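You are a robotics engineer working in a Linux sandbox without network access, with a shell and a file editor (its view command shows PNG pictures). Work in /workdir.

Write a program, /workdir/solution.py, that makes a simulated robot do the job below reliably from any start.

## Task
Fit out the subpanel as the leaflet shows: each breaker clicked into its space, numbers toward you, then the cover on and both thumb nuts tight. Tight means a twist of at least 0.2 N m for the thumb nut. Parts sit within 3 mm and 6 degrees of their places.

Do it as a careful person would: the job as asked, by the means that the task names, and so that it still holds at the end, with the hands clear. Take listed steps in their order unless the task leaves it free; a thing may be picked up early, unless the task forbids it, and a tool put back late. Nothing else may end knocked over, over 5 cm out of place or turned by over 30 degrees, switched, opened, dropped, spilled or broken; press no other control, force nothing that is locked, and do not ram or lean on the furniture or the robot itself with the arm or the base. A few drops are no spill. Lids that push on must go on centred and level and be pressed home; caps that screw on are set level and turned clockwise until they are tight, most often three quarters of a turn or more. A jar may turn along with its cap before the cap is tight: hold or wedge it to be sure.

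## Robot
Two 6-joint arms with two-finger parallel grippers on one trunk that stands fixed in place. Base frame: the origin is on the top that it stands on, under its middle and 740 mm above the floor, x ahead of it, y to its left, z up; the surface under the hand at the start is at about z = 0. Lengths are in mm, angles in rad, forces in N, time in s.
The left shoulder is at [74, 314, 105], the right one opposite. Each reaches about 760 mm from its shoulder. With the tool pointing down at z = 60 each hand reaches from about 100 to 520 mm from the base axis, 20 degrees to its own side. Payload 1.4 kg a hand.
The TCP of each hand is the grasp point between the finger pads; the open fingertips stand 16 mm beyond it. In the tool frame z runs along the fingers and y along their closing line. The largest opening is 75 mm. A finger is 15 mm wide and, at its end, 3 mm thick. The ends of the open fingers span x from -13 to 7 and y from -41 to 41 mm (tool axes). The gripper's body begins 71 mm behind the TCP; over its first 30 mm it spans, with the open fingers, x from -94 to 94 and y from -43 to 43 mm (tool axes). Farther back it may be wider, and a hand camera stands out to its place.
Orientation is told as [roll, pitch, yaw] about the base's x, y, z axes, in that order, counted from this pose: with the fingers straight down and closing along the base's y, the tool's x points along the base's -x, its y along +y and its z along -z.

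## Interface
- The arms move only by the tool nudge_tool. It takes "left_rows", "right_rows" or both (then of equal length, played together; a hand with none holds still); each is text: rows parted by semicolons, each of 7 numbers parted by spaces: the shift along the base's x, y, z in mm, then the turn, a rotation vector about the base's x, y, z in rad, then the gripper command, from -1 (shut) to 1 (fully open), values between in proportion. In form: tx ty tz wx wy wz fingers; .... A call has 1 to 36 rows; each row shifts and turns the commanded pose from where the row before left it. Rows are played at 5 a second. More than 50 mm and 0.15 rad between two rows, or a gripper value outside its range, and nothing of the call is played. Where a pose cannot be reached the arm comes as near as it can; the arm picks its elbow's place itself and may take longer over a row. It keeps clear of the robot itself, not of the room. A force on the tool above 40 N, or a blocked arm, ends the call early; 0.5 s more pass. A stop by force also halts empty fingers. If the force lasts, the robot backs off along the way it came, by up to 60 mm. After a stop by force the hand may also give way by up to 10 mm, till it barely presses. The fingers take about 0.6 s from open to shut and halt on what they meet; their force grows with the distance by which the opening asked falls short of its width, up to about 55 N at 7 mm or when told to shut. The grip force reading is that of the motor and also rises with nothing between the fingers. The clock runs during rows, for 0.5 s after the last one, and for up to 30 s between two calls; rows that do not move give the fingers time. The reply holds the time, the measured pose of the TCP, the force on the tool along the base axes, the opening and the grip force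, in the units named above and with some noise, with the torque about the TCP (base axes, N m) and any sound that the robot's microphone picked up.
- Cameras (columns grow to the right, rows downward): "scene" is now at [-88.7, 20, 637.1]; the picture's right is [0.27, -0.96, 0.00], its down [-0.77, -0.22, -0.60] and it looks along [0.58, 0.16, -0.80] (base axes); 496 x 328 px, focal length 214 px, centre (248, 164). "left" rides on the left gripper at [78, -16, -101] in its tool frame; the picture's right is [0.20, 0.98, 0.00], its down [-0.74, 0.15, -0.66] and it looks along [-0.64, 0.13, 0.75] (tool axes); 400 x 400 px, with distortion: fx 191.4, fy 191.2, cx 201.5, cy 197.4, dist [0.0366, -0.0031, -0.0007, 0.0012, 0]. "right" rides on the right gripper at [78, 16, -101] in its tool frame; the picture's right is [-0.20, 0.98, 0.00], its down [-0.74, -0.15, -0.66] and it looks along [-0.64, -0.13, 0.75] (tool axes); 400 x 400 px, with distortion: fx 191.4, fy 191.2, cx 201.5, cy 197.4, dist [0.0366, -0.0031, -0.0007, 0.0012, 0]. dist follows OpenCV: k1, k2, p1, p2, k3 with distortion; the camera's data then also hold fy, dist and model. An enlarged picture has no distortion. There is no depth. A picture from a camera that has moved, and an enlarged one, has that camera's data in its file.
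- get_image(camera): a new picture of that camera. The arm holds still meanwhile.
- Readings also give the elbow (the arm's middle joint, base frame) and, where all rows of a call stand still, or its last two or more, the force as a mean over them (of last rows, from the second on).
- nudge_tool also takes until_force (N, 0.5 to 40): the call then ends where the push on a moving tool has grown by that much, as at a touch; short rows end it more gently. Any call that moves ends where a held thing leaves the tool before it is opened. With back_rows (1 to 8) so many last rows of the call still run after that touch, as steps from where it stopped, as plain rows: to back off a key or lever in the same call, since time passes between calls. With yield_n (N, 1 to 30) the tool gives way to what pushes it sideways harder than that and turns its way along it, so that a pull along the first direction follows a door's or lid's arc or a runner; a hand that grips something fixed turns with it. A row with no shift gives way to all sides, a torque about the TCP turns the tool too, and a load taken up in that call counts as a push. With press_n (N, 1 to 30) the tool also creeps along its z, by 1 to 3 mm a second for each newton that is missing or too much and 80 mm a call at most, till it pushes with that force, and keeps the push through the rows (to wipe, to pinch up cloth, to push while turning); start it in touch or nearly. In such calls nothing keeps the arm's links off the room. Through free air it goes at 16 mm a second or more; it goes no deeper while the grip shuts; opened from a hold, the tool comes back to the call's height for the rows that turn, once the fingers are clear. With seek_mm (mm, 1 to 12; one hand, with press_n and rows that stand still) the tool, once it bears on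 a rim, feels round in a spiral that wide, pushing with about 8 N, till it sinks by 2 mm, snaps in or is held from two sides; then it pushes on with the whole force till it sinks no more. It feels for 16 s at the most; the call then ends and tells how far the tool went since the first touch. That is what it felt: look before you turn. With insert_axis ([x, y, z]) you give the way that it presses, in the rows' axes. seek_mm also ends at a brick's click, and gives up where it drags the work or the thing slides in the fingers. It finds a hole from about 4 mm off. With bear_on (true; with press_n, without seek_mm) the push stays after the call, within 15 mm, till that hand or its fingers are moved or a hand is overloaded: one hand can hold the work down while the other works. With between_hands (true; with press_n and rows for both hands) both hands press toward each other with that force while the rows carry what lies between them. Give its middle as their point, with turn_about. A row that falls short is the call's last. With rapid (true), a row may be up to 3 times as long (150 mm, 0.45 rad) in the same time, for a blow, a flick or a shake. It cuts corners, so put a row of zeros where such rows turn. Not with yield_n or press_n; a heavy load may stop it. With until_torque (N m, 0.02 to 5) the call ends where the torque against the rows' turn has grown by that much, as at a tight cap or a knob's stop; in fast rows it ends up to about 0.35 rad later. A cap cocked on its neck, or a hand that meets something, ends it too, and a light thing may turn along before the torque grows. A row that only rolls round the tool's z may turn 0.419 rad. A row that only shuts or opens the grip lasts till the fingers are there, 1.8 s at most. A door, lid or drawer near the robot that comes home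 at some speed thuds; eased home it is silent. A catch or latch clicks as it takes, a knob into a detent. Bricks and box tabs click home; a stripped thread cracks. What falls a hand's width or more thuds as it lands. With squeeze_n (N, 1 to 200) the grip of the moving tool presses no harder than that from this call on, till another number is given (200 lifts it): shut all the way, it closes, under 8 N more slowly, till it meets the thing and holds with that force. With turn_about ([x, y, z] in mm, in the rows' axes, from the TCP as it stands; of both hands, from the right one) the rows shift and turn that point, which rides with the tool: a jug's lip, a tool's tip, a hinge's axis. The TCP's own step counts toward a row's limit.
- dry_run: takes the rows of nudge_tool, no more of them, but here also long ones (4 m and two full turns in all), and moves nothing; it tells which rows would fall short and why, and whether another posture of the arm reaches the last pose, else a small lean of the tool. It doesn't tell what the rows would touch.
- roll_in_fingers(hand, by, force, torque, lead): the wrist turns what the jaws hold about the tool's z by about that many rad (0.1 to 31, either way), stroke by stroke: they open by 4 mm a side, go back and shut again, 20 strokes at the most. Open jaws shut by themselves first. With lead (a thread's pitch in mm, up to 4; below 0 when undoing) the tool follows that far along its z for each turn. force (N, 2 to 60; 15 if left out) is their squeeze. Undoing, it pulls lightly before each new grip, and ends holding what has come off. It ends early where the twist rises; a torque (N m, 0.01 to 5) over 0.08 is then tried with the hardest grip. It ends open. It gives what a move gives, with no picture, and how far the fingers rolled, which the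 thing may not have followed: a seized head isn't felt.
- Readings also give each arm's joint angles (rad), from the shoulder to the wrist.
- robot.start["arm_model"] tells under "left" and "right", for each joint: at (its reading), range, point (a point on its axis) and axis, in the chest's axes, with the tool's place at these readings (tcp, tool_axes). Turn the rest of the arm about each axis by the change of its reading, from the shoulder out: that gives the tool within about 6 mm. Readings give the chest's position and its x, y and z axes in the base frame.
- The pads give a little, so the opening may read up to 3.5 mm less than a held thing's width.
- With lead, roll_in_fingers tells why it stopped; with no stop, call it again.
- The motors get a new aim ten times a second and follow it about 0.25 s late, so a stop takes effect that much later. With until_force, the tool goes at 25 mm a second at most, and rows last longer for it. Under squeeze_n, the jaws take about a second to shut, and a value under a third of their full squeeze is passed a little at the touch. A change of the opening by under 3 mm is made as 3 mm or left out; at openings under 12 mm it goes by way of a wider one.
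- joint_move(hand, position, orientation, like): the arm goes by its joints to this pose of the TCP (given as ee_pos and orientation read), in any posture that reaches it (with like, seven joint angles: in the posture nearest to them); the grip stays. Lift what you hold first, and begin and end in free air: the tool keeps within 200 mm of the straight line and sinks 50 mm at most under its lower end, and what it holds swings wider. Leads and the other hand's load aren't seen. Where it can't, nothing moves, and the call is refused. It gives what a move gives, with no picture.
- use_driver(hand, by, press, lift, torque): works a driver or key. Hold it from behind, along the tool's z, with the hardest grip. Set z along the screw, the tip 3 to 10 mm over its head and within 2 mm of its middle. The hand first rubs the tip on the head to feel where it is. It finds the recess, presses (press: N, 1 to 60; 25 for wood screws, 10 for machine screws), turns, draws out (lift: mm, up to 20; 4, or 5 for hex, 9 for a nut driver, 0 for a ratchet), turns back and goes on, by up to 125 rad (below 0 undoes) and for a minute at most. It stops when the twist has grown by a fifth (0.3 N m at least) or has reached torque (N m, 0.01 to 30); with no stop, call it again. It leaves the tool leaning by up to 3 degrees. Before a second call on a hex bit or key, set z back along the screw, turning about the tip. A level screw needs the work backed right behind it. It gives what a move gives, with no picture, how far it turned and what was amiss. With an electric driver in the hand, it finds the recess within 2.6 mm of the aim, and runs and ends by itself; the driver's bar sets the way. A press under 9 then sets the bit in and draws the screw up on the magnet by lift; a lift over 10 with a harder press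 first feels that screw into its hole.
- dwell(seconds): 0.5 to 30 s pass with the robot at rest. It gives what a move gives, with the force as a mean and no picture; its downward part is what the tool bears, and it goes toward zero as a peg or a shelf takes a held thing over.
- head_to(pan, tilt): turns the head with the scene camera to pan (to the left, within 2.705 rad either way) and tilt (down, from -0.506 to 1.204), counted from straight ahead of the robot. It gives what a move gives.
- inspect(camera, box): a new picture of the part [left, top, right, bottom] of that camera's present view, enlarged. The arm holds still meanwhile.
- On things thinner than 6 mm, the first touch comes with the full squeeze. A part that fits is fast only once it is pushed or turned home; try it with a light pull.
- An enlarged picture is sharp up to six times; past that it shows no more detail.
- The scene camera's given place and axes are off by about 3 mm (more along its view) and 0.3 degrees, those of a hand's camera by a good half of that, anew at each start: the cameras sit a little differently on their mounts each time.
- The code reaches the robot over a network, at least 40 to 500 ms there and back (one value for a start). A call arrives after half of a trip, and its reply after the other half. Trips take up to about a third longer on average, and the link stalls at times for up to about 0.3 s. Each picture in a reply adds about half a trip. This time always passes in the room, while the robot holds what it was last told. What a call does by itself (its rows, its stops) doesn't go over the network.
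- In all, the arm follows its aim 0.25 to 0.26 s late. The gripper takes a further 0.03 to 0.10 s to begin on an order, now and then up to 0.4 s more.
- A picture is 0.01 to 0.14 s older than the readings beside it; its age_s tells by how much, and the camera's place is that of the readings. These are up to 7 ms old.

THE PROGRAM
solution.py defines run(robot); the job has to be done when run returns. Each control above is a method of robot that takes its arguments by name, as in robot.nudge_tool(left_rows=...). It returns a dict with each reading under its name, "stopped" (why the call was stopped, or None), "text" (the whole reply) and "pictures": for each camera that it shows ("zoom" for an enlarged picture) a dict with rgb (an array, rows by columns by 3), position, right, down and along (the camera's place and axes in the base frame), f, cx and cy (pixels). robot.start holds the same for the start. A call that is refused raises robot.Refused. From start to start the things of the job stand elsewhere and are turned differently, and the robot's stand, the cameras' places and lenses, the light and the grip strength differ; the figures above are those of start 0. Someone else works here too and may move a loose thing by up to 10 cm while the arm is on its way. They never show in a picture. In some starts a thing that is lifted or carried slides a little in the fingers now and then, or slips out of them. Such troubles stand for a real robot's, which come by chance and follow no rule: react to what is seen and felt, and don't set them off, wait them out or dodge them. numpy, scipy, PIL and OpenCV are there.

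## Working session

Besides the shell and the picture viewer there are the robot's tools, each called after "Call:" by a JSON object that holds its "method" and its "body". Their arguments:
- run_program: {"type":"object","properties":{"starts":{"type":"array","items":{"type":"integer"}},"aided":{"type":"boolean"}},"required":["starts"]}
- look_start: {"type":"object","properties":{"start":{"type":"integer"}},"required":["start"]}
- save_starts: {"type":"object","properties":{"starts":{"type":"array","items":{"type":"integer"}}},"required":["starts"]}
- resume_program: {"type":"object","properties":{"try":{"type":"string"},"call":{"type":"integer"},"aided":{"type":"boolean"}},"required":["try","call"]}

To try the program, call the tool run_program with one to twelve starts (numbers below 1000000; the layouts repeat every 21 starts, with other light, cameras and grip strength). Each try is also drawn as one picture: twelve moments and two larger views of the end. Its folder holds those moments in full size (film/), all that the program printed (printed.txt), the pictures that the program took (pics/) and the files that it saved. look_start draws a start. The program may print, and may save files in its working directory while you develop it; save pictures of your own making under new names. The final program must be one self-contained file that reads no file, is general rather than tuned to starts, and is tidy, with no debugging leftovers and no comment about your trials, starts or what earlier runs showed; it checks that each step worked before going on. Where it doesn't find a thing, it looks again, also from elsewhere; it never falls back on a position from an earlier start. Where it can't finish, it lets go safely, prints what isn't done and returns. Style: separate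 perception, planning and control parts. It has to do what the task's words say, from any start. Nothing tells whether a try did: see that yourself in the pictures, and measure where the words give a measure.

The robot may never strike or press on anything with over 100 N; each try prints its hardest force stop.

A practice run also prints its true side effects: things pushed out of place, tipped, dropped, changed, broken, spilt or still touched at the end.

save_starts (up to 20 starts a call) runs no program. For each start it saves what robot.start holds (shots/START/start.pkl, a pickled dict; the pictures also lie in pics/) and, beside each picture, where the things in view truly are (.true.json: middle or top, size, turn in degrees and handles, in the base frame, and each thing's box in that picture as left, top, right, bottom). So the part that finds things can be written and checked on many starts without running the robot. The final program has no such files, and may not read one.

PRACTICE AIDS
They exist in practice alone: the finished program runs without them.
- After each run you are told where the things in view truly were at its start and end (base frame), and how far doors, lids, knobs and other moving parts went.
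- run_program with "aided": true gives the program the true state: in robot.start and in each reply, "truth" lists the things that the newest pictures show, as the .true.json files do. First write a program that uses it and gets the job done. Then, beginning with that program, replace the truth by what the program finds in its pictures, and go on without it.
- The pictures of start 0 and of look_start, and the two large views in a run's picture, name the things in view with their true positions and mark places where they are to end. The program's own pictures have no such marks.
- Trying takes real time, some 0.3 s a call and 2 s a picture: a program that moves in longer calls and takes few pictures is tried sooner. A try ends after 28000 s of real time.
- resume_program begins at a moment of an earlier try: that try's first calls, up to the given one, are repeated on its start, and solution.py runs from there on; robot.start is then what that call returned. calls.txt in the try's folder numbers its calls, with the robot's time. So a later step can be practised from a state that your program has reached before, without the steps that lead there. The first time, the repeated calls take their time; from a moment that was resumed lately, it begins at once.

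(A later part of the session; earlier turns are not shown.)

Call:
{"method": "run_program", "body": {"starts": [22,24,25,27,29,31,32,33,35,36,38,39], "aided": true}}

```text
start 22: the program ran to its end; ended at 13 s after 14 calls; force stops 0; side effects: none; picture: runs/009_start22/film.png
truly, at the start (base frame, mm): kitchen subpanel middle [355.0, 185.0, 45.0], turned -143.0 degrees; panel cover middle [787.0, 239.0, 11.0], turned -122.0 degrees; green double breaker middle [127.0, -37.0, 36.0], turned -148.0 degrees; red breaker middle [505.0, 353.0, 36.0], turned -114.0 degrees; blue breaker middle [115.0, -188.0, 36.0], turned -120.0 degrees; white breaker middle [615.0, 371.0, 36.0], turned -114.0 degrees; red breaker middle [224.0, -10.0, 36.0], turned -126.0 degrees; yellow breaker middle [712.0, 479.0, 36.0], turned -146.0 degrees; blue breaker middle [589.0, 506.0, 36.0], turned -101.0 degrees; thumb nut middle [416.0, -17.0, 8.0], turned -156.0 degrees; thumb nut middle [232.0, -123.0, 8.0], turned -167.0 degrees; subpanel leaflet middle [570.0, -126.0, 133.0], turned -123.0 degrees
truly, at the end (base frame, mm): kitchen subpanel middle [355.0, 185.0, 45.0], turned -143.0 degrees; panel cover middle [787.0, 239.0, 11.0], turned -122.0 degrees; green double breaker middle [127.0, -37.0, 36.0], turned -148.0 degrees; red breaker middle [505.0, 353.0, 36.0], turned -114.0 degrees; blue breaker middle [115.0, -188.0, 36.0], turned -120.0 degrees; white breaker middle [615.0, 371.0, 36.0], turned -114.0 degrees; red breaker middle [224.0, -10.0, 36.0], turned -126.0 degrees; yellow breaker middle [712.0, 479.0, 36.0], turned -146.0 degrees; blue breaker middle [589.0, 506.0, 36.0], turned -101.0 degrees; thumb nut middle [416.0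, -17.0, 8.0], turned -156.0 degrees; thumb nut middle [232.0, -123.0, 8.0], turned -167.0 degrees
True [ 24.3 562.8 189.2] ["left joints allow a turn about the tool's z of", 'chest position']
True [  22.7 -564.   196.8] ["right joints allow a turn about the tool's z of", 'chest position']

start 24: the program ran to its end; ended at 15 s after 14 calls; force stops 0; side effects: none; picture: runs/009_start24/film.png
truly, at the start (base frame, mm): kitchen subpanel middle [387.0, 176.0, 45.0], turned -134.0 degrees; panel cover middle [768.0, 300.0, 11.0], turned -147.0 degrees; green double breaker middle [139.0, -22.0, 36.0], turned -102.0 degrees; red breaker middle [460.0, 398.0, 36.0], turned -115.0 degrees; blue breaker middle [118.0, -188.0, 36.0], turned -166.0 degrees; white breaker middle [544.0, 341.0, 36.0], turned -114.0 degrees; red breaker middle [162.0, 100.0, 36.0], turned -138.0 degrees; yellow breaker middle [697.0, 540.0, 36.0], turned -130.0 degrees; blue breaker middle [556.0, 422.0, 36.0], turned -129.0 degrees; thumb nut middle [435.0, -98.0, 8.0], turned -147.0 degrees; thumb nut middle [334.0, -69.0, 8.0], turned -133.0 degrees; subpanel leaflet middle [587.0, -182.0, 133.0], turned -134.0 degrees
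truly, at the end (base frame, mm): kitchen subpanel middle [387.0, 176.0, 45.0], turned -134.0 degrees; panel cover middle [768.0, 300.0, 11.0], turned -147.0 degrees; green double breaker middle [139.0, -22.0, 36.0], turned -102.0 degrees; red breaker middle [460.0, 398.0, 36.0], turned -115.0 degrees; blue breaker middle [118.0, -188.0, 36.0], turned -166.0 degrees; white breaker middle [544.0, 341.0, 36.0], turned -114.0 degrees; red breaker middle [162.0, 100.0, 36.0], turned -138.0 degrees; yellow breaker middle [697.0, 540.0, 36.0], turned -130.0 degrees; blue breaker middle [556.0, 422.0, 36.0], turned -129.0 degrees; thumb nut middle [435.0, -98.0, 8.0], turned -147.0 degrees; thumb nut middle [334.0, -69.0, 8.0], turned -133.0 degrees
True [ 24.9 563.7 194. ] ["left joints allow a turn about the tool's z of", 'chest position']
True [  24.9 -564.8  192.1] ["right joints allow a turn about the tool's z of", 'chest position']

start 25: the program ran to its end; ended at 12 s after 14 calls; force stops 0; side effects: none; picture: runs/009_start25/film.png
truly, at the start (base frame, mm): kitchen subpanel middle [415.0, 193.0, 45.0], turned -126.0 degrees; panel cover middle [820.0, 261.0, 11.0], turned -136.0 degrees; green double breaker middle [133.0, 127.0, 36.0], turned -170.0 degrees; red breaker middle [634.0, 339.0, 36.0], turned -143.0 degrees; blue breaker middle [110.0, 14.0, 36.0], turned -127.0 degrees; white breaker middle [530.0, 449.0, 36.0], turned -120.0 degrees; red breaker middle [231.0, 34.0, 36.0], turned -114.0 degrees; yellow breaker middle [792.0, 513.0, 36.0], turned -132.0 degrees; blue breaker middle [648.0, 431.0, 36.0], turned -124.0 degrees; thumb nut middle [279.0, -18.0, 8.0], turned -144.0 degrees; thumb nut middle [189.0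, -22.0, 8.0], turned -141.0 degrees; subpanel leaflet middle [594.0, -65.0, 133.0], turned -155.0 degrees
truly, at the end (base frame, mm): kitchen subpanel middle [415.0, 193.0, 45.0], turned -126.0 degrees; panel cover middle [820.0, 261.0, 11.0], turned -136.0 degrees; green double breaker middle [133.0, 127.0, 36.0], turned -170.0 degrees; red breaker middle [634.0, 339.0, 36.0], turned -143.0 degrees; blue breaker middle [110.0, 14.0, 36.0], turned -127.0 degrees; white breaker middle [530.0, 449.0, 36.0], turned -120.0 degrees; red breaker middle [231.0, 34.0, 36.0], turned -114.0 degrees; yellow breaker middle [792.0, 513.0, 36.0], turned -132.0 degrees; blue breaker middle [648.0, 431.0, 36.0], turned -124.0 degrees; thumb nut middle [279.0, -18.0, 8.0], turned -144.0 degrees; thumb nut middle [189.0, -22.0, 8.0], turned -141.0 degrees
True [ 27.2 560.4 194.2] ["left joints allow a turn about the tool's z of", 'chest position']
True [  23.2 -556.6  191.9] ["right joints allow a turn about the tool's z of", 'chest position']

start 27: the program ran to its end; ended at 13 s after 14 calls; force stops 0; side effects: none; picture: runs/009_start27/film.png
truly, at the start (base frame, mm): kitchen subpanel middle [438.0, 165.0, 45.0], turned -137.0 degrees; panel cover middle [817.0, 321.0, 11.0], turned -140.0 degrees; green double breaker middle [94.0, 44.0, 36.0], turned -141.0 degrees; red breaker middle [570.0, 363.0, 36.0], turned -139.0 degrees; blue breaker middle [122.0, -64.0, 36.0], turned -124.0 degrees; white breaker middle [472.0, 463.0, 36.0], turned -157.0 degrees; red breaker middle [179.0, 109.0, 36.0], turned -108.0 degrees; yellow breaker middle [740.0, 546.0, 36.0], turned -119.0 degrees; blue breaker middle [638.0, 457.0, 36.0], turned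 -149.0 degrees; thumb nut middle [300.0, 17.0, 8.0], turned -118.0 degrees; thumb nut middle [296.0, -67.0, 8.0], turned -137.0 degrees; subpanel leaflet middle [558.0, -124.0, 133.0], turned -124.0 degrees
truly, at the end (base frame, mm): kitchen subpanel middle [438.0, 165.0, 45.0], turned -137.0 degrees; panel cover middle [817.0, 321.0, 11.0], turned -140.0 degrees; green double breaker middle [94.0, 44.0, 36.0], turned -141.0 degrees; red breaker middle [570.0, 363.0, 36.0], turned -139.0 degrees; blue breaker middle [122.0, -64.0, 36.0], turned -124.0 degrees; white breaker middle [472.0, 463.0, 36.0], turned -157.0 degrees; red breaker middle [179.0, 109.0, 36.0], turned -108.0 degrees; blue breaker middle [638.0, 457.0, 36.0], turned -149.0 degrees; thumb nut middle [300.0, 17.0, 8.0], turned -118.0 degrees; thumb nut middle [296.0, -67.0, 8.0], turned -137.0 degrees
True [ 26.5 565.6 198.9] ["left joints allow a turn about the tool's z of", 'chest position']
True [  23.8 -558.1  196.7] ["right joints allow a turn about the tool's z of", 'chest position']

start 29: the simulator could not run this start; take another

start 31: the program ran to its end; ended at 15 s after 14 calls; force stops 0; side effects: none; picture: runs/009_start31/film.png
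truly, at the start (base frame, mm): kitchen subpanel middle [319.0, 245.0, 45.0], turned -140.0 degrees; panel cover middle [688.0, 349.0, 11.0], turned -146.0 degrees; green double breaker middle [19.0, 127.0, 36.0], turned -120.0 degrees; red breaker middle [468.0, 393.0, 36.0], turned -110.0 degrees; blue breaker middle [92.0, -62.0, 36.0], turned -140.0 degrees; white breaker middle [406.0, 511.0, 36.0], turned -136.0 degrees; red breaker middle [147.0, 79.0, 36.0], turned -154.0 degrees; yellow breaker middle [544.0, 669.0, 36.0], turned -94.0 degrees; blue breaker middle [607.0, 531.0, 36.0], turned -171.0 degrees; thumb nut middle [212.0, 16.0, 8.0], turned -114.0 degrees; thumb nut middle [179.0, -48.0, 8.0], turned -134.0 degrees; subpanel leaflet middle [454.0, 8.0, 133.0], turned -137.0 degrees
truly, at the end (base frame, mm): kitchen subpanel middle [319.0, 245.0, 45.0], turned -140.0 degrees; panel cover middle [688.0, 349.0, 11.0], turned -146.0 degrees; green double breaker middle [19.0, 127.0, 36.0], turned -120.0 degrees; red breaker middle [468.0, 393.0, 36.0], turned -110.0 degrees; blue breaker middle [92.0, -62.0, 36.0], turned -140.0 degrees; white breaker middle [406.0, 511.0, 36.0], turned -136.0 degrees; red breaker middle [147.0, 79.0, 36.0], turned -154.0 degrees; yellow breaker middle [544.0, 669.0, 36.0], turned -94.0 degrees; blue breaker middle [607.0, 531.0, 36.0], turned -171.0 degrees; thumb nut middle [212.0, 16.0, 8.0], turned -114.0 degrees; thumb nut middle [179.0, -48.0, 8.0], turned -134.0 degrees
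True [ 24.2 561.  189.8] ["left joints allow a turn about the tool's z of", 'chest position']
True [  24.3 -553.   188. ] ["right joints allow a turn about the tool's z of", 'chest position']

start 32: the program ran to its end; ended at 13 s after 14 calls; force stops 0; side effects: none; picture: runs/009_start32/film.png
truly, at the start (base frame, mm): kitchen subpanel middle [360.0, 270.0, 45.0], turned -140.0 degrees; panel cover middle [784.0, 344.0, 11.0], turned -149.0 degrees; green double breaker middle [149.0, 0.0, 36.0], turned -140.0 degrees; red breaker middle [489.0, 481.0, 36.0], turned -142.0 degrees; blue breaker middle [85.0, -84.0, 36.0], turned -148.0 degrees; white breaker middle [590.0, 499.0, 36.0], turned -131.0 degrees; red breaker middle [250.0, 106.0, 36.0], turned -136.0 degrees; yellow breaker middle [602.0, 623.0, 36.0], turned -159.0 degrees; blue breaker middle [683.0, 534.0, 36.0], turned -160.0 degrees; thumb nut middle [195.0, 84.0, 8.0], turned -161.0 degrees; thumb nut middle [233.0, 50.0, 8.0], turned -119.0 degrees; subpanel leaflet middle [503.0, -38.0, 133.0], turned -155.0 degrees
truly, at the end (base frame, mm): kitchen subpanel middle [360.0, 270.0, 45.0], turned -140.0 degrees; panel cover middle [784.0, 344.0, 11.0], turned -149.0 degrees; green double breaker middle [149.0, 0.0, 36.0], turned -140.0 degrees; red breaker middle [489.0, 481.0, 36.0], turned -142.0 degrees; blue breaker middle [85.0, -84.0, 36.0], turned -148.0 degrees; white breaker middle [590.0, 499.0, 36.0], turned -131.0 degrees; red breaker middle [250.0, 106.0, 36.0], turned -136.0 degrees; yellow breaker middle [602.0, 623.0, 36.0], turned -159.0 degrees; blue breaker middle [683.0, 534.0, 36.0], turned -160.0 degrees; thumb nut middle [195.0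, 84.0, 8.0], turned -161.0 degrees; thumb nut middle [233.0, 50.0, 8.0], turned -119.0 degrees
True [ 25.6 563.6 192.6] ["left joints allow a turn about the tool's z of", 'chest position']
True [  24.7 -560.6  189.1] ["right joints allow a turn about the tool's z of", 'chest position']

start 33: the program ran to its end; ended at 11 s after 14 calls; force stops 0; side effects: none; picture: runs/009_start33/film.png
truly, at the start (base frame, mm): kitchen subpanel middle [364.0, 277.0, 45.0], turned -143.0 degrees; panel cover middle [661.0, 458.0, 11.0], turned -134.0 degrees; green double breaker middle [2.0, 188.0, 36.0], turned -125.0 degrees; red breaker middle [416.0, 510.0, 36.0], turned -140.0 degrees; blue breaker middle [137.0, -31.0, 36.0], turned -141.0 degrees; white breaker middle [460.0, 595.0, 36.0], turned -102.0 degrees; red breaker middle [185.0, 168.0, 36.0], turned -131.0 degrees; yellow breaker middle [590.0, 713.0, 36.0], turned -151.0 degrees; blue breaker middle [507.0, 680.0, 36.0], turned -125.0 degrees; thumb nut middle [265.0, 63.0, 8.0], turned -161.0 degrees; thumb nut middle [43.0, 89.0, 8.0], turned -142.0 degrees; subpanel leaflet middle [534.0, 25.0, 133.0], turned -122.0 degrees
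truly, at the end (base frame, mm): kitchen subpanel middle [364.0, 277.0, 45.0], turned -143.0 degrees; panel cover middle [661.0, 458.0, 11.0], turned -134.0 degrees; green double breaker middle [2.0, 188.0, 36.0], turned -125.0 degrees; red breaker middle [416.0, 510.0, 36.0], turned -140.0 degrees; blue breaker middle [137.0, -31.0, 36.0], turned -141.0 degrees; white breaker middle [460.0, 595.0, 36.0], turned -102.0 degrees; red breaker middle [185.0, 168.0, 36.0], turned -131.0 degrees; thumb nut middle [265.0, 63.0, 8.0], turned -161.0 degrees; thumb nut middle [43.0, 89.0, 8.0], turned -142.0 degrees
True [ 25.  567.5 198.7] ["left joints allow a turn about the tool's z of", 'chest position']
False [ 260.8 -453.6  198. ] ["right joints allow a turn about the tool's z of", 'the right forearm leant on something, up to 38 N', 'chest position', 'chest axes', 'head pan, tilt']

start 35: the program ran to its end; ended at 14 s after 14 calls; force stops 0; side effects: none; picture: runs/009_start35/film.png
truly, at the start (base frame, mm): kitchen subpanel middle [345.0, -168.0, 45.0], turned -97.0 degrees; panel cover middle [482.0, 184.0, 11.0], turned -80.0 degrees; green double breaker middle [253.0, -450.0, 36.0], turned -115.0 degrees; red breaker middle [163.0, -3.0, 36.0], turned -95.0 degrees; blue breaker middle [249.0, -590.0, 36.0], turned -115.0 degrees; white breaker middle [247.0, 148.0, 36.0], turned -55.0 degrees; red breaker middle [255.0, -376.0, 36.0], turned -102.0 degrees; yellow breaker middle [170.0, 287.0, 36.0], turned -56.0 degrees; blue breaker middle [232.0, 225.0, 36.0], turned -88.0 degrees; thumb nut middle [503.0, -296.0, 8.0], turned -112.0 degrees; thumb nut middle [358.0, -408.0, 8.0], turned -79.0 degrees; subpanel leaflet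 middle [658.0, -355.0, 133.0], turned -98.0 degrees
truly, at the end (base frame, mm): kitchen subpanel middle [345.0, -168.0, 45.0], turned -97.0 degrees; panel cover middle [482.0, 184.0, 11.0], turned -80.0 degrees; green double breaker middle [253.0, -450.0, 36.0], turned -115.0 degrees; red breaker middle [163.0, -3.0, 36.0], turned -95.0 degrees; blue breaker middle [249.0, -590.0, 36.0], turned -115.0 degrees; white breaker middle [247.0, 148.0, 36.0], turned -55.0 degrees; red breaker middle [255.0, -376.0, 36.0], turned -102.0 degrees; yellow breaker middle [170.0, 287.0, 36.0], turned -56.0 degrees; blue breaker middle [232.0, 225.0, 36.0], turned -88.0 degrees; thumb nut middle [503.0, -296.0, 8.0], turned -112.0 degrees; thumb nut middle [358.0, -408.0, 8.0], turned -79.0 degrees
True [ 23.9 561.2 188.8] ["left joints allow a turn about the tool's z of", 'chest position']
True [  23.8 -560.7  190.2] ["right joints allow a turn about the tool's z of", 'chest position']

start 36: the program ran to its end; ended at 14 s after 14 calls; force stops 0; side effects: none; picture: runs/009_start36/film.png
truly, at the start (base frame, mm): kitchen subpanel middle [359.0, 339.0, 45.0], turned -142.0 degrees; panel cover middle [725.0, 440.0, 11.0], turned -134.0 degrees; green double breaker middle [114.0, 136.0, 36.0], turned -149.0 degrees; red breaker middle [515.0, 492.0, 36.0], turned -139.0 degrees; blue breaker middle [147.0, 11.0, 36.0], turned -151.0 degrees; white breaker middle [423.0, 559.0, 36.0], turned -129.0 degrees; red breaker middle [233.0, 176.0, 36.0], turned -120.0 degrees; yellow breaker middle [569.0, 679.0, 36.0], turned -141.0 degrees; blue breaker middle [622.0, 562.0, 36.0], turned -162.0 degrees; thumb nut middle [331.0, 49.0,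 8.0], turned -141.0 degrees; thumb nut middle [213.0, 76.0, 8.0], turned -165.0 degrees; subpanel leaflet middle [615.0, 37.0, 133.0], turned -136.0 degrees
truly, at the end (base frame, mm): kitchen subpanel middle [359.0, 339.0, 45.0], turned -142.0 degrees; panel cover middle [725.0, 440.0, 11.0], turned -134.0 degrees; green double breaker middle [114.0, 136.0, 36.0], turned -149.0 degrees; red breaker middle [515.0, 492.0, 36.0], turned -139.0 degrees; blue breaker middle [147.0, 11.0, 36.0], turned -151.0 degrees; white breaker middle [423.0, 559.0, 36.0], turned -129.0 degrees; red breaker middle [233.0, 176.0, 36.0], turned -120.0 degrees; yellow breaker middle [569.0, 679.0, 36.0], turned -141.0 degrees; blue breaker middle [622.0, 562.0, 36.0], turned -162.0 degrees; thumb nut middle [331.0, 49.0, 8.0], turned -141.0 degrees; thumb nut middle [213.0, 76.0, 8.0], turned -165.0 degrees
True [ 28.1 563.4 189.2] ["left joints allow a turn about the tool's z of", 'chest position']
True [  22.9 -560.6  192.5] ["right joints allow a turn about the tool's z of", 'chest position']

start 38: the program ran to its end; ended at 13 s after 14 calls; force stops 0; side effects: none; picture: runs/009_start38/film.png
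truly, at the start (base frame, mm): kitchen subpanel middle [379.0, -281.0, 45.0], turned -45.0 degrees; panel cover middle [311.0, 127.0, 11.0], turned -38.0 degrees; green double breaker middle [503.0, -521.0, 36.0], turned -36.0 degrees; red breaker middle [155.0, -176.0, 36.0], turned -50.0 degrees; blue breaker middle [729.0, -447.0, 36.0], turned -63.0 degrees; white breaker middle [165.0, -49.0, 36.0], turned -45.0 degrees; red breaker middle [495.0, -425.0, 36.0], turned -44.0 degrees; yellow breaker middle [67.0, -120.0, 36.0], turned -23.0 degrees; blue breaker middle [126.0, 34.0, 36.0], turned -15.0 degrees; thumb nut middle [586.0, -283.0, 8.0], turned -11.0 degrees; thumb nut middle [540.0, -445.0, 8.0], turned -15.0 degrees; subpanel leaflet middle [671.0, -58.0, 133.0], turned -39.0 degrees
truly, at the end (base frame, mm): kitchen subpanel middle [379.0, -281.0, 45.0], turned -45.0 degrees; panel cover middle [311.0, 127.0, 11.0], turned -38.0 degrees; green double breaker middle [503.0, -521.0, 36.0], turned -36.0 degrees; red breaker middle [155.0, -176.0, 36.0], turned -50.0 degrees; blue breaker middle [729.0, -447.0, 36.0], turned -63.0 degrees; white breaker middle [165.0, -49.0, 36.0], turned -45.0 degrees; red breaker middle [495.0, -425.0, 36.0], turned -44.0 degrees; yellow breaker middle [67.0, -120.0, 36.0], turned -23.0 degrees; blue breaker middle [126.0, 34.0, 36.0], turned -15.0 degrees; thumb nut middle [586.0, -283.0, 8.0], turned -11.0 degrees
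True [ 24.5 554.8 189.6] ["left joints allow a turn about the tool's z of", 'chest position']
True [  25.5 -564.   196.7] ["right joints allow a turn about the tool's z of", 'chest position']

start 39: the program ran to its end; ended at 17 s after 14 calls; force stops 0; side effects: none; picture: runs/009_start39/film.png
truly, at the start (base frame, mm): kitchen subpanel middle [392.0, 181.0, 45.0], turned -131.0 degrees; panel cover middle [753.0, 175.0, 11.0], turned -145.0 degrees; green double breaker middle [111.0, 18.0, 36.0], turned -126.0 degrees; red breaker middle [489.0, 428.0, 36.0], turned -175.0 degrees; blue breaker middle [163.0, -200.0, 36.0], turned -118.0 degrees; white breaker middle [587.0, 396.0, 36.0], turned -142.0 degrees; red breaker middle [173.0, 85.0, 36.0], turned -163.0 degrees; yellow breaker middle [628.0, 557.0, 36.0], turned -111.0 degrees; blue breaker middle [562.0, 511.0, 36.0], turned -127.0 degrees; thumb nut middle [410.0, -60.0, 8.0], turned -174.0 degrees; thumb nut middle [236.0, -27.0, 8.0], turned -134.0 degrees; subpanel leaflet middle [512.0, -190.0, 133.0], turned -126.0 degrees
truly, at the end (base frame, mm): kitchen subpanel middle [392.0, 181.0, 45.0], turned -131.0 degrees; panel cover middle [753.0, 175.0, 11.0], turned -145.0 degrees; green double breaker middle [111.0, 18.0, 36.0], turned -126.0 degrees; red breaker middle [489.0, 428.0, 36.0], turned -175.0 degrees; blue breaker middle [163.0, -200.0, 36.0], turned -118.0 degrees; white breaker middle [587.0, 396.0, 36.0], turned -142.0 degrees; red breaker middle [173.0, 85.0, 36.0], turned -163.0 degrees; yellow breaker middle [628.0, 557.0, 36.0], turned -111.0 degrees; blue breaker middle [562.0, 511.0, 36.0], turned -127.0 degrees; thumb nut middle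 [410.0, -60.0, 8.0], turned -174.0 degrees; thumb nut middle [236.0, -27.0, 8.0], turned -134.0 degrees
True [ 26.7 560.8 189.6] ["left joints allow a turn about the tool's z of", 'chest position']
True [  23.  -568.8  196.6] ["right joints allow a turn about the tool's z of", 'chest position']
```

```bash
cd /workdir && ls && wc -l src/*.py *.py
```

```text
allm.pkl
ba.py
build.sh
cal.py
dev.py
exp.py
exp0.py
kin0.py
mont.py
pics
pm.py
pp.pkl
runs
shots
solution.py
src
start0
t1.py
t2.py
t3.py
t4.py
t5.py
t6.py
t7.py
t8.py
  151 src/arm.py
   46 src/cam.py
  261 src/fit.py
  113 src/kin.py
   63 src/models.py
  124 src/plan.py
   26 ba.py
   47 cal.py
   34 dev.py
   12 exp.py
   10 exp0.py
   25 kin0.py
   12 mont.py
   39 pm.py
  780 solution.py
   21 t1.py
   17 t2.py
   15 t3.py
   12 t4.py
   20 t5.py
   24 t6.py
   32 t7.py
   14 t8.py
 1898 total
```

```bash
cd /workdir && cat src/kin.py src/cam.py src/fit.py
```

```text
import numpy as np
from scipy.spatial.transform import Rotation

UP = np.array([0.0, 0.0, 1.0])
TOOL_DOWN = np.diag([-1.0, 1.0, -1.0])


def rot(vector):
    return Rotation.from_rotvec(vector).as_matrix()


def rotvec(matrix):
    return Rotation.from_matrix(matrix).as_rotvec()


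def pose(rotation=None, position=(0.0, 0.0, 0.0)):
    T = np.eye(4)
    if rotation is not None:
        T[:3, :3] = rotation
    T[:3, 3] = position
    return T


def inv(T):
    return pose(T[:3, :3].T, -T[:3, :3].T @ T[:3, 3])


def apply(T, points):
    return np.asarray(points, float) @ T[:3, :3].T + T[:3, 3]


def flat_pose(x, y, yaw, z=0.0):
    return pose(rot(UP * yaw), (x, y, z))


def yaw_of(T):
    return np.arctan2(T[1, 0], T[0, 0])


def wrap(angle):
    return (angle + np.pi) % (2 * np.pi) - np.pi


class Kinematics:
    """Forward and inverse kinematics of one arm, as its motors read it."""

    JOINTS = [0, 1, 3, 4, 5, 6]

    def __init__(self, model, chest):
        at = np.array(model["at"])[self.JOINTS]
        self.limits = np.array(model["range"])[self.JOINTS]
        self.points = np.array(model["point"])[self.JOINTS] + chest
        self.axes = np.array(model["axis"])[self.JOINTS]
        self.axes /= np.linalg.norm(self.axes, axis=1)[:, None]
        tool = Rotation.from_matrix(np.array(model["tool_axes"]).T).as_matrix()
        self.tool = pose(tool, np.array(model["tcp"]) + chest)
        self.points, self.axes, self.tool = self.chain(-at)
        self.base = self.points[0] * [1, 1, 0]
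        self.signs = np.sign([self.axes[0, 2], self.axes[4, 0]])
        wrist = np.array([self.points[5, 0], self.points[4, 1], self.points[4, 2]])
        self.wrist = apply(inv(self.tool), wrist)
        self.shoulder = (self.points[1] - self.base)[[0, 2]]
        self.upper = self.points[2, 2] - self.points[1, 2]
        fore = self.points[3] - self.points[2]
        self.fore, self.fore_bend = np.hypot(fore[0], fore[2]), np.arctan2(fore[0], fore[2])
        self.neck = wrist[2] - self.points[3, 2]

    def links(self, q):
        """How far each link has been carried from its place at zero angles, for one or many sets of angles."""
        q = np.asarray(q, float)
        R = rot((self.axes * q[..., None]).reshape(-1, 3)).reshape(*q.shape, 3, 3)
        T = np.zeros((*q.shape, 4, 4))
        T[..., :3, :3], T[..., 3, 3] = R, 1
        T[..., :3, 3] = self.points - (R @ self.points[..., None])[..., 0]
        for j in range(1, 6):
            T[..., j, :, :] = T[..., j - 1, :, :] @ T[..., j, :, :]
        return T

    def chain(self, q):
        """Points and axes of the joints, and the tool's pose, at the angles q."""
        T = self.links(q)
        points = (T[:, :3, :3] @ self.points[..., None])[..., 0] + T[:, :3, 3]
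        return points, (T[:, :3, :3] @ self.axes[..., None])[..., 0], T[5] @ self.tool

    def forward(self, q):
        return self.links(q)[..., 5, :, :] @ self.tool

    def jacobian(self, q, point=None):
        """Shift of a point of the tool (mm, the TCP if none is given) and turn of the tool per joint angle."""
        points, axes, T = self.chain(q)
        return np.c_[np.cross(axes, (T[:3, 3] if point is None else point) - points), axes].T

    def inverse(self, T):
        """Elbow-up joint angles for a tool pose and their margin to the limits (below 0: out of reach)."""
        w = apply(T, self.wrist) - self.base
        azimuth = np.arctan2(w[1], w[0])
        R = rot(-UP * azimuth) @ T[:3, :3]
        z = R[:, 2]
        pitch = np.arctan2(z[0], z[2]) % (2 * np.pi)
        reach = np.array([np.hypot(w[0], w[1]), w[2]]) - self.neck * np.array([np.sin(pitch), np.cos(pitch)])
        reach -= self.shoulder
        span = np.linalg.norm(reach)
        cosine = (span ** 2 - self.upper ** 2 - self.fore ** 2) / (2 * self.upper * self.fore)
        bend = np.arccos(np.clip(cosine, -1, 1))
        q2 = np.arctan2(*reach) - np.arctan2(self.fore * np.sin(bend), self.upper + self.fore * np.cos(bend))
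        q3 = bend - self.fore_bend
        q5 = np.arccos(np.clip(self.signs[1] * z[1], -1, 1))
        rest = rot([-self.signs[1] * q5, 0, 0]) @ rot([0, -pitch, 0]) @ R @ self.tool[:3, :3].T
        q = np.array([self.signs[0] * azimuth, q2, q3, pitch - q2 - q3, q5, np.arctan2(rest[0, 2], rest[0, 0])])
        return q, min(self.margin(q), (self.upper + self.fore - span) / 30)

    def margin(self, q):
        return min((q - self.limits[:, 0]).min(), (self.limits[:, 1] - q).min())
import cv2


class View:
    """A picture with the camera that took it."""

    def __init__(self, picture):
        self.rgb = picture["rgb"]
        axes = np.array([picture["right"], picture["down"], picture["along"]], float).T
        self.T = pose(Rotation.from_matrix(axes).as_matrix(), picture["position"])
        self.f = np.array([picture["f"], picture.get("fy", picture["f"])], float)
        self.centre = np.array([picture["cx"], picture["cy"]], float) - 0.5
        self.dist = np.array(picture.get("dist", np.zeros(5)), float)
        self.size = np.array(self.rgb.shape[1::-1])
        self.blurs = {}

    def blurred(self, sigma):
        if sigma not in self.blurs:
            self.blurs[sigma] = cv2.GaussianBlur(self.rgb.astype(np.float32), (0, 0), sigma)
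        return self.blurs[sigma]

    def pixels(self, local):
        """Pixels of points given in the camera's own frame."""
        n = local[..., :2] / np.maximum(local[..., 2:], 1e-3)
        if self.dist.any():
            k1, k2, p1, p2, _ = self.dist
            x, y = n[..., 0], n[..., 1]
            r2 = np.minimum(x * x + y * y, 4.0)
            gain = 1 + k1 * r2 + k2 * r2 * r2
            n = np.stack([x * gain + 2 * p1 * x * y + p2 * (r2 + 2 * x * x),
                          y * gain + 2 * p2 * x * y + p1 * (r2 + 2 * y * y)], -1)
        return n * self.f + self.centre

    def project(self, points):
        return self.pixels(apply(inv(self.T), points))

    def rays(self, pixels):
        n = (np.asarray(pixels, float).reshape(-1, 2) - self.centre) / self.f
        if self.dist.any():
            n = cv2.undistortPoints(n[:, None], np.eye(3), self.dist)[:, 0]
        return np.c_[n, np.ones(len(n))] @ self.T[:3, :3].T

    def ground(self, pixels, z):
        """Where the pixels' rays meet the level plane at height z."""
        rays = self.rays(pixels)
        return self.T[:3, 3] + rays * ((z - self.T[2, 3]) / rays[:, 2:])
from scipy.spatial import ConvexHull


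class Solid:
    """A convex piece of one colour. Colour None: it only hides things. Traced False: its edges aren't used."""

    def __init__(self, vertices, colour, traced=True):
        self.vertices = np.array(vertices, float)
        self.colour = None if colour is None else np.array(colour, float)
        hull = ConvexHull(self.vertices)
        _, first, face = np.unique(hull.equations.round(4) + 0.0, axis=0, return_index=True, return_inverse=True)
        self.planes = hull.equations[first]
        self.edges = sorted({tuple(sorted(np.delete(corners, k)))
                             for i, corners in enumerate(hull.simplices) for k in range(3)
                             if traced and colour is not None and face[i] != face[hull.neighbors[i, k]]})
        self.middle = self.vertices.mean(0)
        self.radius = np.linalg.norm(self.vertices - self.middle, axis=1).max()

    def hit(self, origin, rays):
        """Distance along each unit ray to the surface (inf: missed) and the face that it meets."""
        slope = rays @ self.planes[:, :3].T
        height = self.planes[:, :3] @ origin + self.planes[:, 3]
        t = -height / np.where(np.abs(slope) < 1e-9, 1e-9, slope)
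        entering = np.where(slope <= -1e-9, t, -np.inf)
        near, far = entering.max(1), np.where(slope > -1e-9, t, np.inf).min(1)
        return np.where((near < far) & (near > 0), near, np.inf), entering.argmax(1)


def box(x, y, z, colour, traced=True):
    return Solid([(a, b, c) for a in x for b in y for c in z], colour, traced)


def cylinder(x, y, radius, z, colour, sides=16, traced=True):
    angles = np.arange(sides) * 2 * np.pi / sides
    radius *= 2 / (1 + np.cos(np.pi / sides))
    return Solid([(x + radius * np.cos(a), y + radius * np.sin(a), c) for a in angles for c in z], colour, traced)


def cast(origin, rays, scene):
    """Distance and shaded colour (nan: unknown) that each unit ray meets in a list of (solids, pose)."""
    depth, colour = np.full(len(rays), np.inf), np.full((len(rays), 3), np.nan)
    for solids, T in scene:
        start, local = apply(inv(T), origin), rays @ T[:3, :3]
        for solid in solids:
            offset = solid.middle - start
            near = np.flatnonzero(offset @ offset - (local @ offset) ** 2 < solid.radius ** 2)
            if not len(near):
                continue
            t, face = solid.hit(start, local[near])
            nearer = t < depth[near]
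            near = near[nearer]
            depth[near] = t[nearer]
            if solid.colour is None:
                colour[near] = np.nan
            else:
                upward = solid.planes[face[nearer], :3] @ T[2, :3]
                colour[near] = (0.68 + 0.32 * np.maximum(upward, 0))[:, None] * solid.colour
    return depth, colour


def unit(v):
    return v / np.maximum(np.linalg.norm(v, axis=-1, keepdims=True), 1e-9)


class Outline:
    """The edges of a thing that a view should show, with the step in colour across each of them."""

    def __init__(self, view, solids, T, others, spacing=5.0, border=3):
        self.view, origin = view, view.T[:3, 3]
        ends = np.array([s.vertices[list(e)] for s in solids for e in s.edges])
        depth = np.maximum(np.linalg.norm(apply(T, ends.mean(1)) - origin, axis=1), 60)
        length = np.linalg.norm(ends[:, 1] - ends[:, 0], axis=1) * view.f[0] / depth
        count = np.round(length / spacing).astype(int).clip(1, 120) * (length > 0.8)
        edge = np.repeat(np.arange(len(ends)), count)
        share = np.concatenate([(np.arange(n) + 0.5) / n for n in count if n] or [[]])
        points = ends[edge, 0] + share[:, None] * (ends[edge, 1] - ends[edge, 0])
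        self.points, self.tangents = points, unit(ends[edge, 1] - ends[edge, 0])
        self.edge, self.share = edge, share
        uv, normal, depth = self.project(T)
        keep = (depth > 20) & (uv > border).all(1) & (uv < view.size - 1 - border).all(1)
        self.contrast = np.zeros((len(points), 3))
        self.select(keep)
        if not keep.any():
            return
        uv, normal = uv[keep], normal[keep]
        towards = apply(T, self.points) - origin
        sides = [unit(view.rays(uv + k * normal)) for k in (-0.9, 0.9, -4, 4)]
        depth, colour = cast(origin, np.concatenate([unit(towards)] + sides), [(solids, T)] + others)
        depth, colour = depth.reshape(5, -1), colour.reshape(5, -1, 3)
        self.contrast = colour[2] - colour[1]
        self.select((depth[0] > np.linalg.norm(towards, axis=1) - 0.5) & np.isfinite(colour[1:]).all((0, 2))
                    & (np.linalg.norm(np.nan_to_num(self.contrast), axis=1) > 30))

    def select(self, keep):
        for name in ("points", "tangents", "contrast", "edge", "share"):
            setattr(self, name, getattr(self, name)[keep])

    def __len__(self):
        return len(self.points)

    def project(self, T):
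        """Pixels, normals in the picture and depths of the edge points."""
        local = inv(self.view.T) @ T
        points = apply(local, self.points)
        uv = self.view.pixels(points)
        along = unit(self.view.pixels(points + 0.5 * self.tangents @ local[:3, :3].T) - uv)
        return uv, along[:, ::-1] * [-1, 1], points[:, 2]

    def scores(self, poses, T, blur, most=160):
        """How well the picture, blurred by so many pixels, agrees with each of many poses near T."""
        pick = np.linspace(0, len(self) - 1, min(most, len(self))).astype(int)
        normal = self.project(T)[1][pick]
        local = inv(self.view.T) @ poses
        uv = self.view.pixels(self.points[pick] @ local[:, :3, :3].transpose(0, 2, 1) + local[:, None, :3, 3])
        step = sample(self.view.blurred(blur), uv + blur * normal) - sample(self.view.blurred(blur), uv - blur * normal)
        contrast = self.contrast[pick]
        size = np.linalg.norm(contrast, axis=1)
        agreed = (step * unit(contrast)).sum(-1)
        alien = np.linalg.norm(step - agreed[..., None] * unit(contrast), axis=-1)
        return (np.tanh((agreed - 0.7 * alien) / (0.25 * size + 8)) * np.sqrt(size)).sum(1) / np.sqrt(size).sum()

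    def match(self, T, reach):
        """For each edge point: the normal, the pixel of the best step within reach, and that step's weight."""
        uv, normal, _ = self.project(T)
        stride = max(0.5, reach / 10)
        offsets = np.arange(-np.ceil(reach / stride) - 1, np.ceil(reach / stride) + 1.1) * stride
        image, half = self.view.blurred(0.7 if reach < 9 else 1.3), max(1.0, stride)
        line = uv[:, None] + offsets[:, None] * normal[:, None]
        step = sample(image, line + half * normal[:, None]) - sample(image, line - half * normal[:, None])
        direction = unit(self.contrast)[:, None]
        agreed = (step * direction).sum(-1)
        alien = np.linalg.norm(step - agreed[..., None] * direction, axis=-1)
        strength = np.tanh((agreed - 0.5 * alien) / (0.2 * np.linalg.norm(self.contrast, axis=1)[:, None] + 5))
        peak = (agreed[:, 1:-1] >= agreed[:, :-2]) & (agreed[:, 1:-1] > agreed[:, 2:])
        merit = np.where(peak, strength[:, 1:-1], -1) * np.exp(-0.5 * (offsets[1:-1] / reach) ** 2)
        rows, best = np.arange(len(uv)), merit.argmax(1) + 1
        before, at, after = (agreed[rows, best + k] for k in (-1, 0, 1))
        shift = offsets[best] + stride * np.clip(0.5 * (after - before) / np.maximum(2 * at - before - after, 1e-6), -1, 1)
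        weight = np.where(peak[rows, best - 1], np.clip(strength[rows, best] * 1.6 - 0.25, 0, 1), 0)
        weight *= (uv > 1).all(1) & (uv < self.view.size - 2).all(1)
        return normal, uv + shift[:, None] * normal, weight

    def support(self, T, tolerance=1.2):
        """The share of the edge points that the picture confirms."""
        if not len(self):
            return 0.0
        normal, found, weight = self.match(T, 2 * tolerance)
        miss = ((found - self.project(T)[0]) * normal).sum(1)
        size = np.sqrt(np.linalg.norm(self.contrast, axis=1))
        return float((weight * np.exp(-0.5 * (miss / tolerance) ** 2) * size).sum() / size.sum())


def sample(image, uv):
    uv = uv.astype(np.float32)
    return cv2.remap(image, uv[..., 0], uv[..., 1], cv2.INTER_LINEAR, borderMode=cv2.BORDER_REPLICATE)


def nudged(T, twist):
    """The pose shifted (mm) and turned (rad) in its own frame."""
    return T @ pose(rot(twist[3:]), twist[:3])


def twist_between(A, B):
    D = inv(A) @ B
    return np.r_[D[:3, 3], rotvec(D[:3, :3])]


def skew(v):
    return np.cross(np.eye(3), v)


def carried(cov, T):
    """The covariance of a frame's twist, told in another frame that lies at T in it."""
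    R = T[:3, :3].T
    A = np.block([[R, -R @ skew(T[:3, 3])], [np.zeros((3, 3)), R]])
    return A @ cov @ A.T


def spread(shift, turn):
    """A twist's covariance from its deviations in mm and degrees."""
    return np.diag(np.r_[np.ones(3) * shift, np.radians(np.ones(3) * turn)] ** 2)


def refine(outlines, T, prior, cov, reaches):
    """Pull the pose onto the edges in the pictures, held by a prior. Gives the pose and its covariance."""
    stiffness, steps = np.linalg.inv(cov), np.diag([0.1] * 3 + [0.001] * 3)
    H = stiffness
    for reach in reaches:
        rows = []
        for outline in outlines:
            normal, found, weight = outline.match(T, reach)
            uv = outline.project(T)[0]
            J = np.stack([((outline.view.project(apply(nudged(T, d), outline.points)) - uv) * normal).sum(1) / d.sum()
                          for d in steps], 1)
            alike = np.bincount(outline.edge)[outline.edge]
            rows.append(np.c_[J, ((found - uv) * normal).sum(1), weight / np.sqrt(1 + alike / 2)])
        rows = np.concatenate(rows)
        J, miss, weight = rows[:, :6], rows[:, 6], rows[:, 7]
        twist, away = np.zeros(6), twist_between(prior, T)
        for width in (0.8, 0.5, 0.3, 0.25):
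            scale = max(0.55, width * reach)
            w = weight / (1 + ((miss - J @ twist) / scale) ** 2) ** 2 / max(0.7, reach / 4) ** 2
            H = stiffness + J.T @ (J * w[:, None])
            twist = np.linalg.solve(H, J.T @ (w * miss) - stiffness @ away)
        T = nudged(T, twist)
    return T, np.linalg.inv(H)


class Fit:
    """A thing's pose as found in pictures: its covariance, and how many of its edges were confirmed."""

    def __init__(self, T, cov, support, count):
        self.T, self.cov, self.support, self.count = T, cov, support, count


def settle(views, solids, T, prior, cov, others, reach=6.0):
    """The fit that is reached from the pose T. others(T) lists what else is there."""
    for reaches in ((reach, reach * 0.7, reach * 0.5), (3.0, 2.0, 2.0)):
        outlines = [o for o in (Outline(view, solids, T, others(T)) for view in views) if len(o) > 5]
        if not outlines:
            return Fit(prior, cov, 0.0, 0)
        T, found_cov = refine(outlines, T, prior, cov, reaches)
    count = sum(len(o) for o in outlines)
    return Fit(T, found_cov, sum(o.support(T) * len(o) for o in outlines) / count, count)


def locate(views, solids, prior, cov, others, tries=4):
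    """Search the first view for the thing round a prior pose, and fit the best finds to all views."""
    outline = Outline(views[0], solids, prior, others(prior), border=-15)
    if len(outline) < 8:
        return Fit(prior, cov, 0.0, 0)
    random = np.random.default_rng(0)
    twists = random.standard_normal((2500, 6)) @ np.linalg.cholesky(cov).T * 1.2
    twists[0] = 0
    marks = outline.points[np.linspace(0, len(outline) - 1, 12).astype(int)]

    def posed(twists):
        poses = np.tile(np.eye(4), (len(twists), 1, 1))
        poses[:, :3, :3], poses[:, :3, 3] = rot(twists[:, 3:]), twists[:, :3]
        poses = prior @ poses
        return poses, views[0].project(marks @ poses[:, :3, :3].transpose(0, 2, 1) + poses[:, None, :3, 3])

    poses, uv = posed(twists)
    doubt = np.median(np.linalg.norm(uv - uv[0], axis=2))
    blur = 1.5 if doubt < 6 else 2.5 if doubt < 14 else 4.0
    score = outline.scores(poses, prior, blur)
    parents = twists[np.argsort(-score)[:40]]
    twists = np.concatenate([parents, np.repeat(parents, 40, 0) + 0.25 * twists[:1600]])
    poses, uv = posed(twists)
    stiffness = np.linalg.inv(cov)
    score = outline.scores(poses, prior, max(1.5, blur * 0.7)) - 0.002 * ((twists @ stiffness) * twists).sum(1)
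    fits = []
    while len(fits) < tries and score.max() > -1:
        best = score.argmax()
        score[np.linalg.norm(uv - uv[best], axis=2).mean(1) < 2 * blur] = -9
        fits.append(settle(views, solids, poses[best], prior, cov, others, 2 * blur + 1))

    def merit(fit):
        away = twist_between(prior, fit.T)
        return fit.support - 0.003 * away @ stiffness @ away
    return max(fits, key=merit)
```

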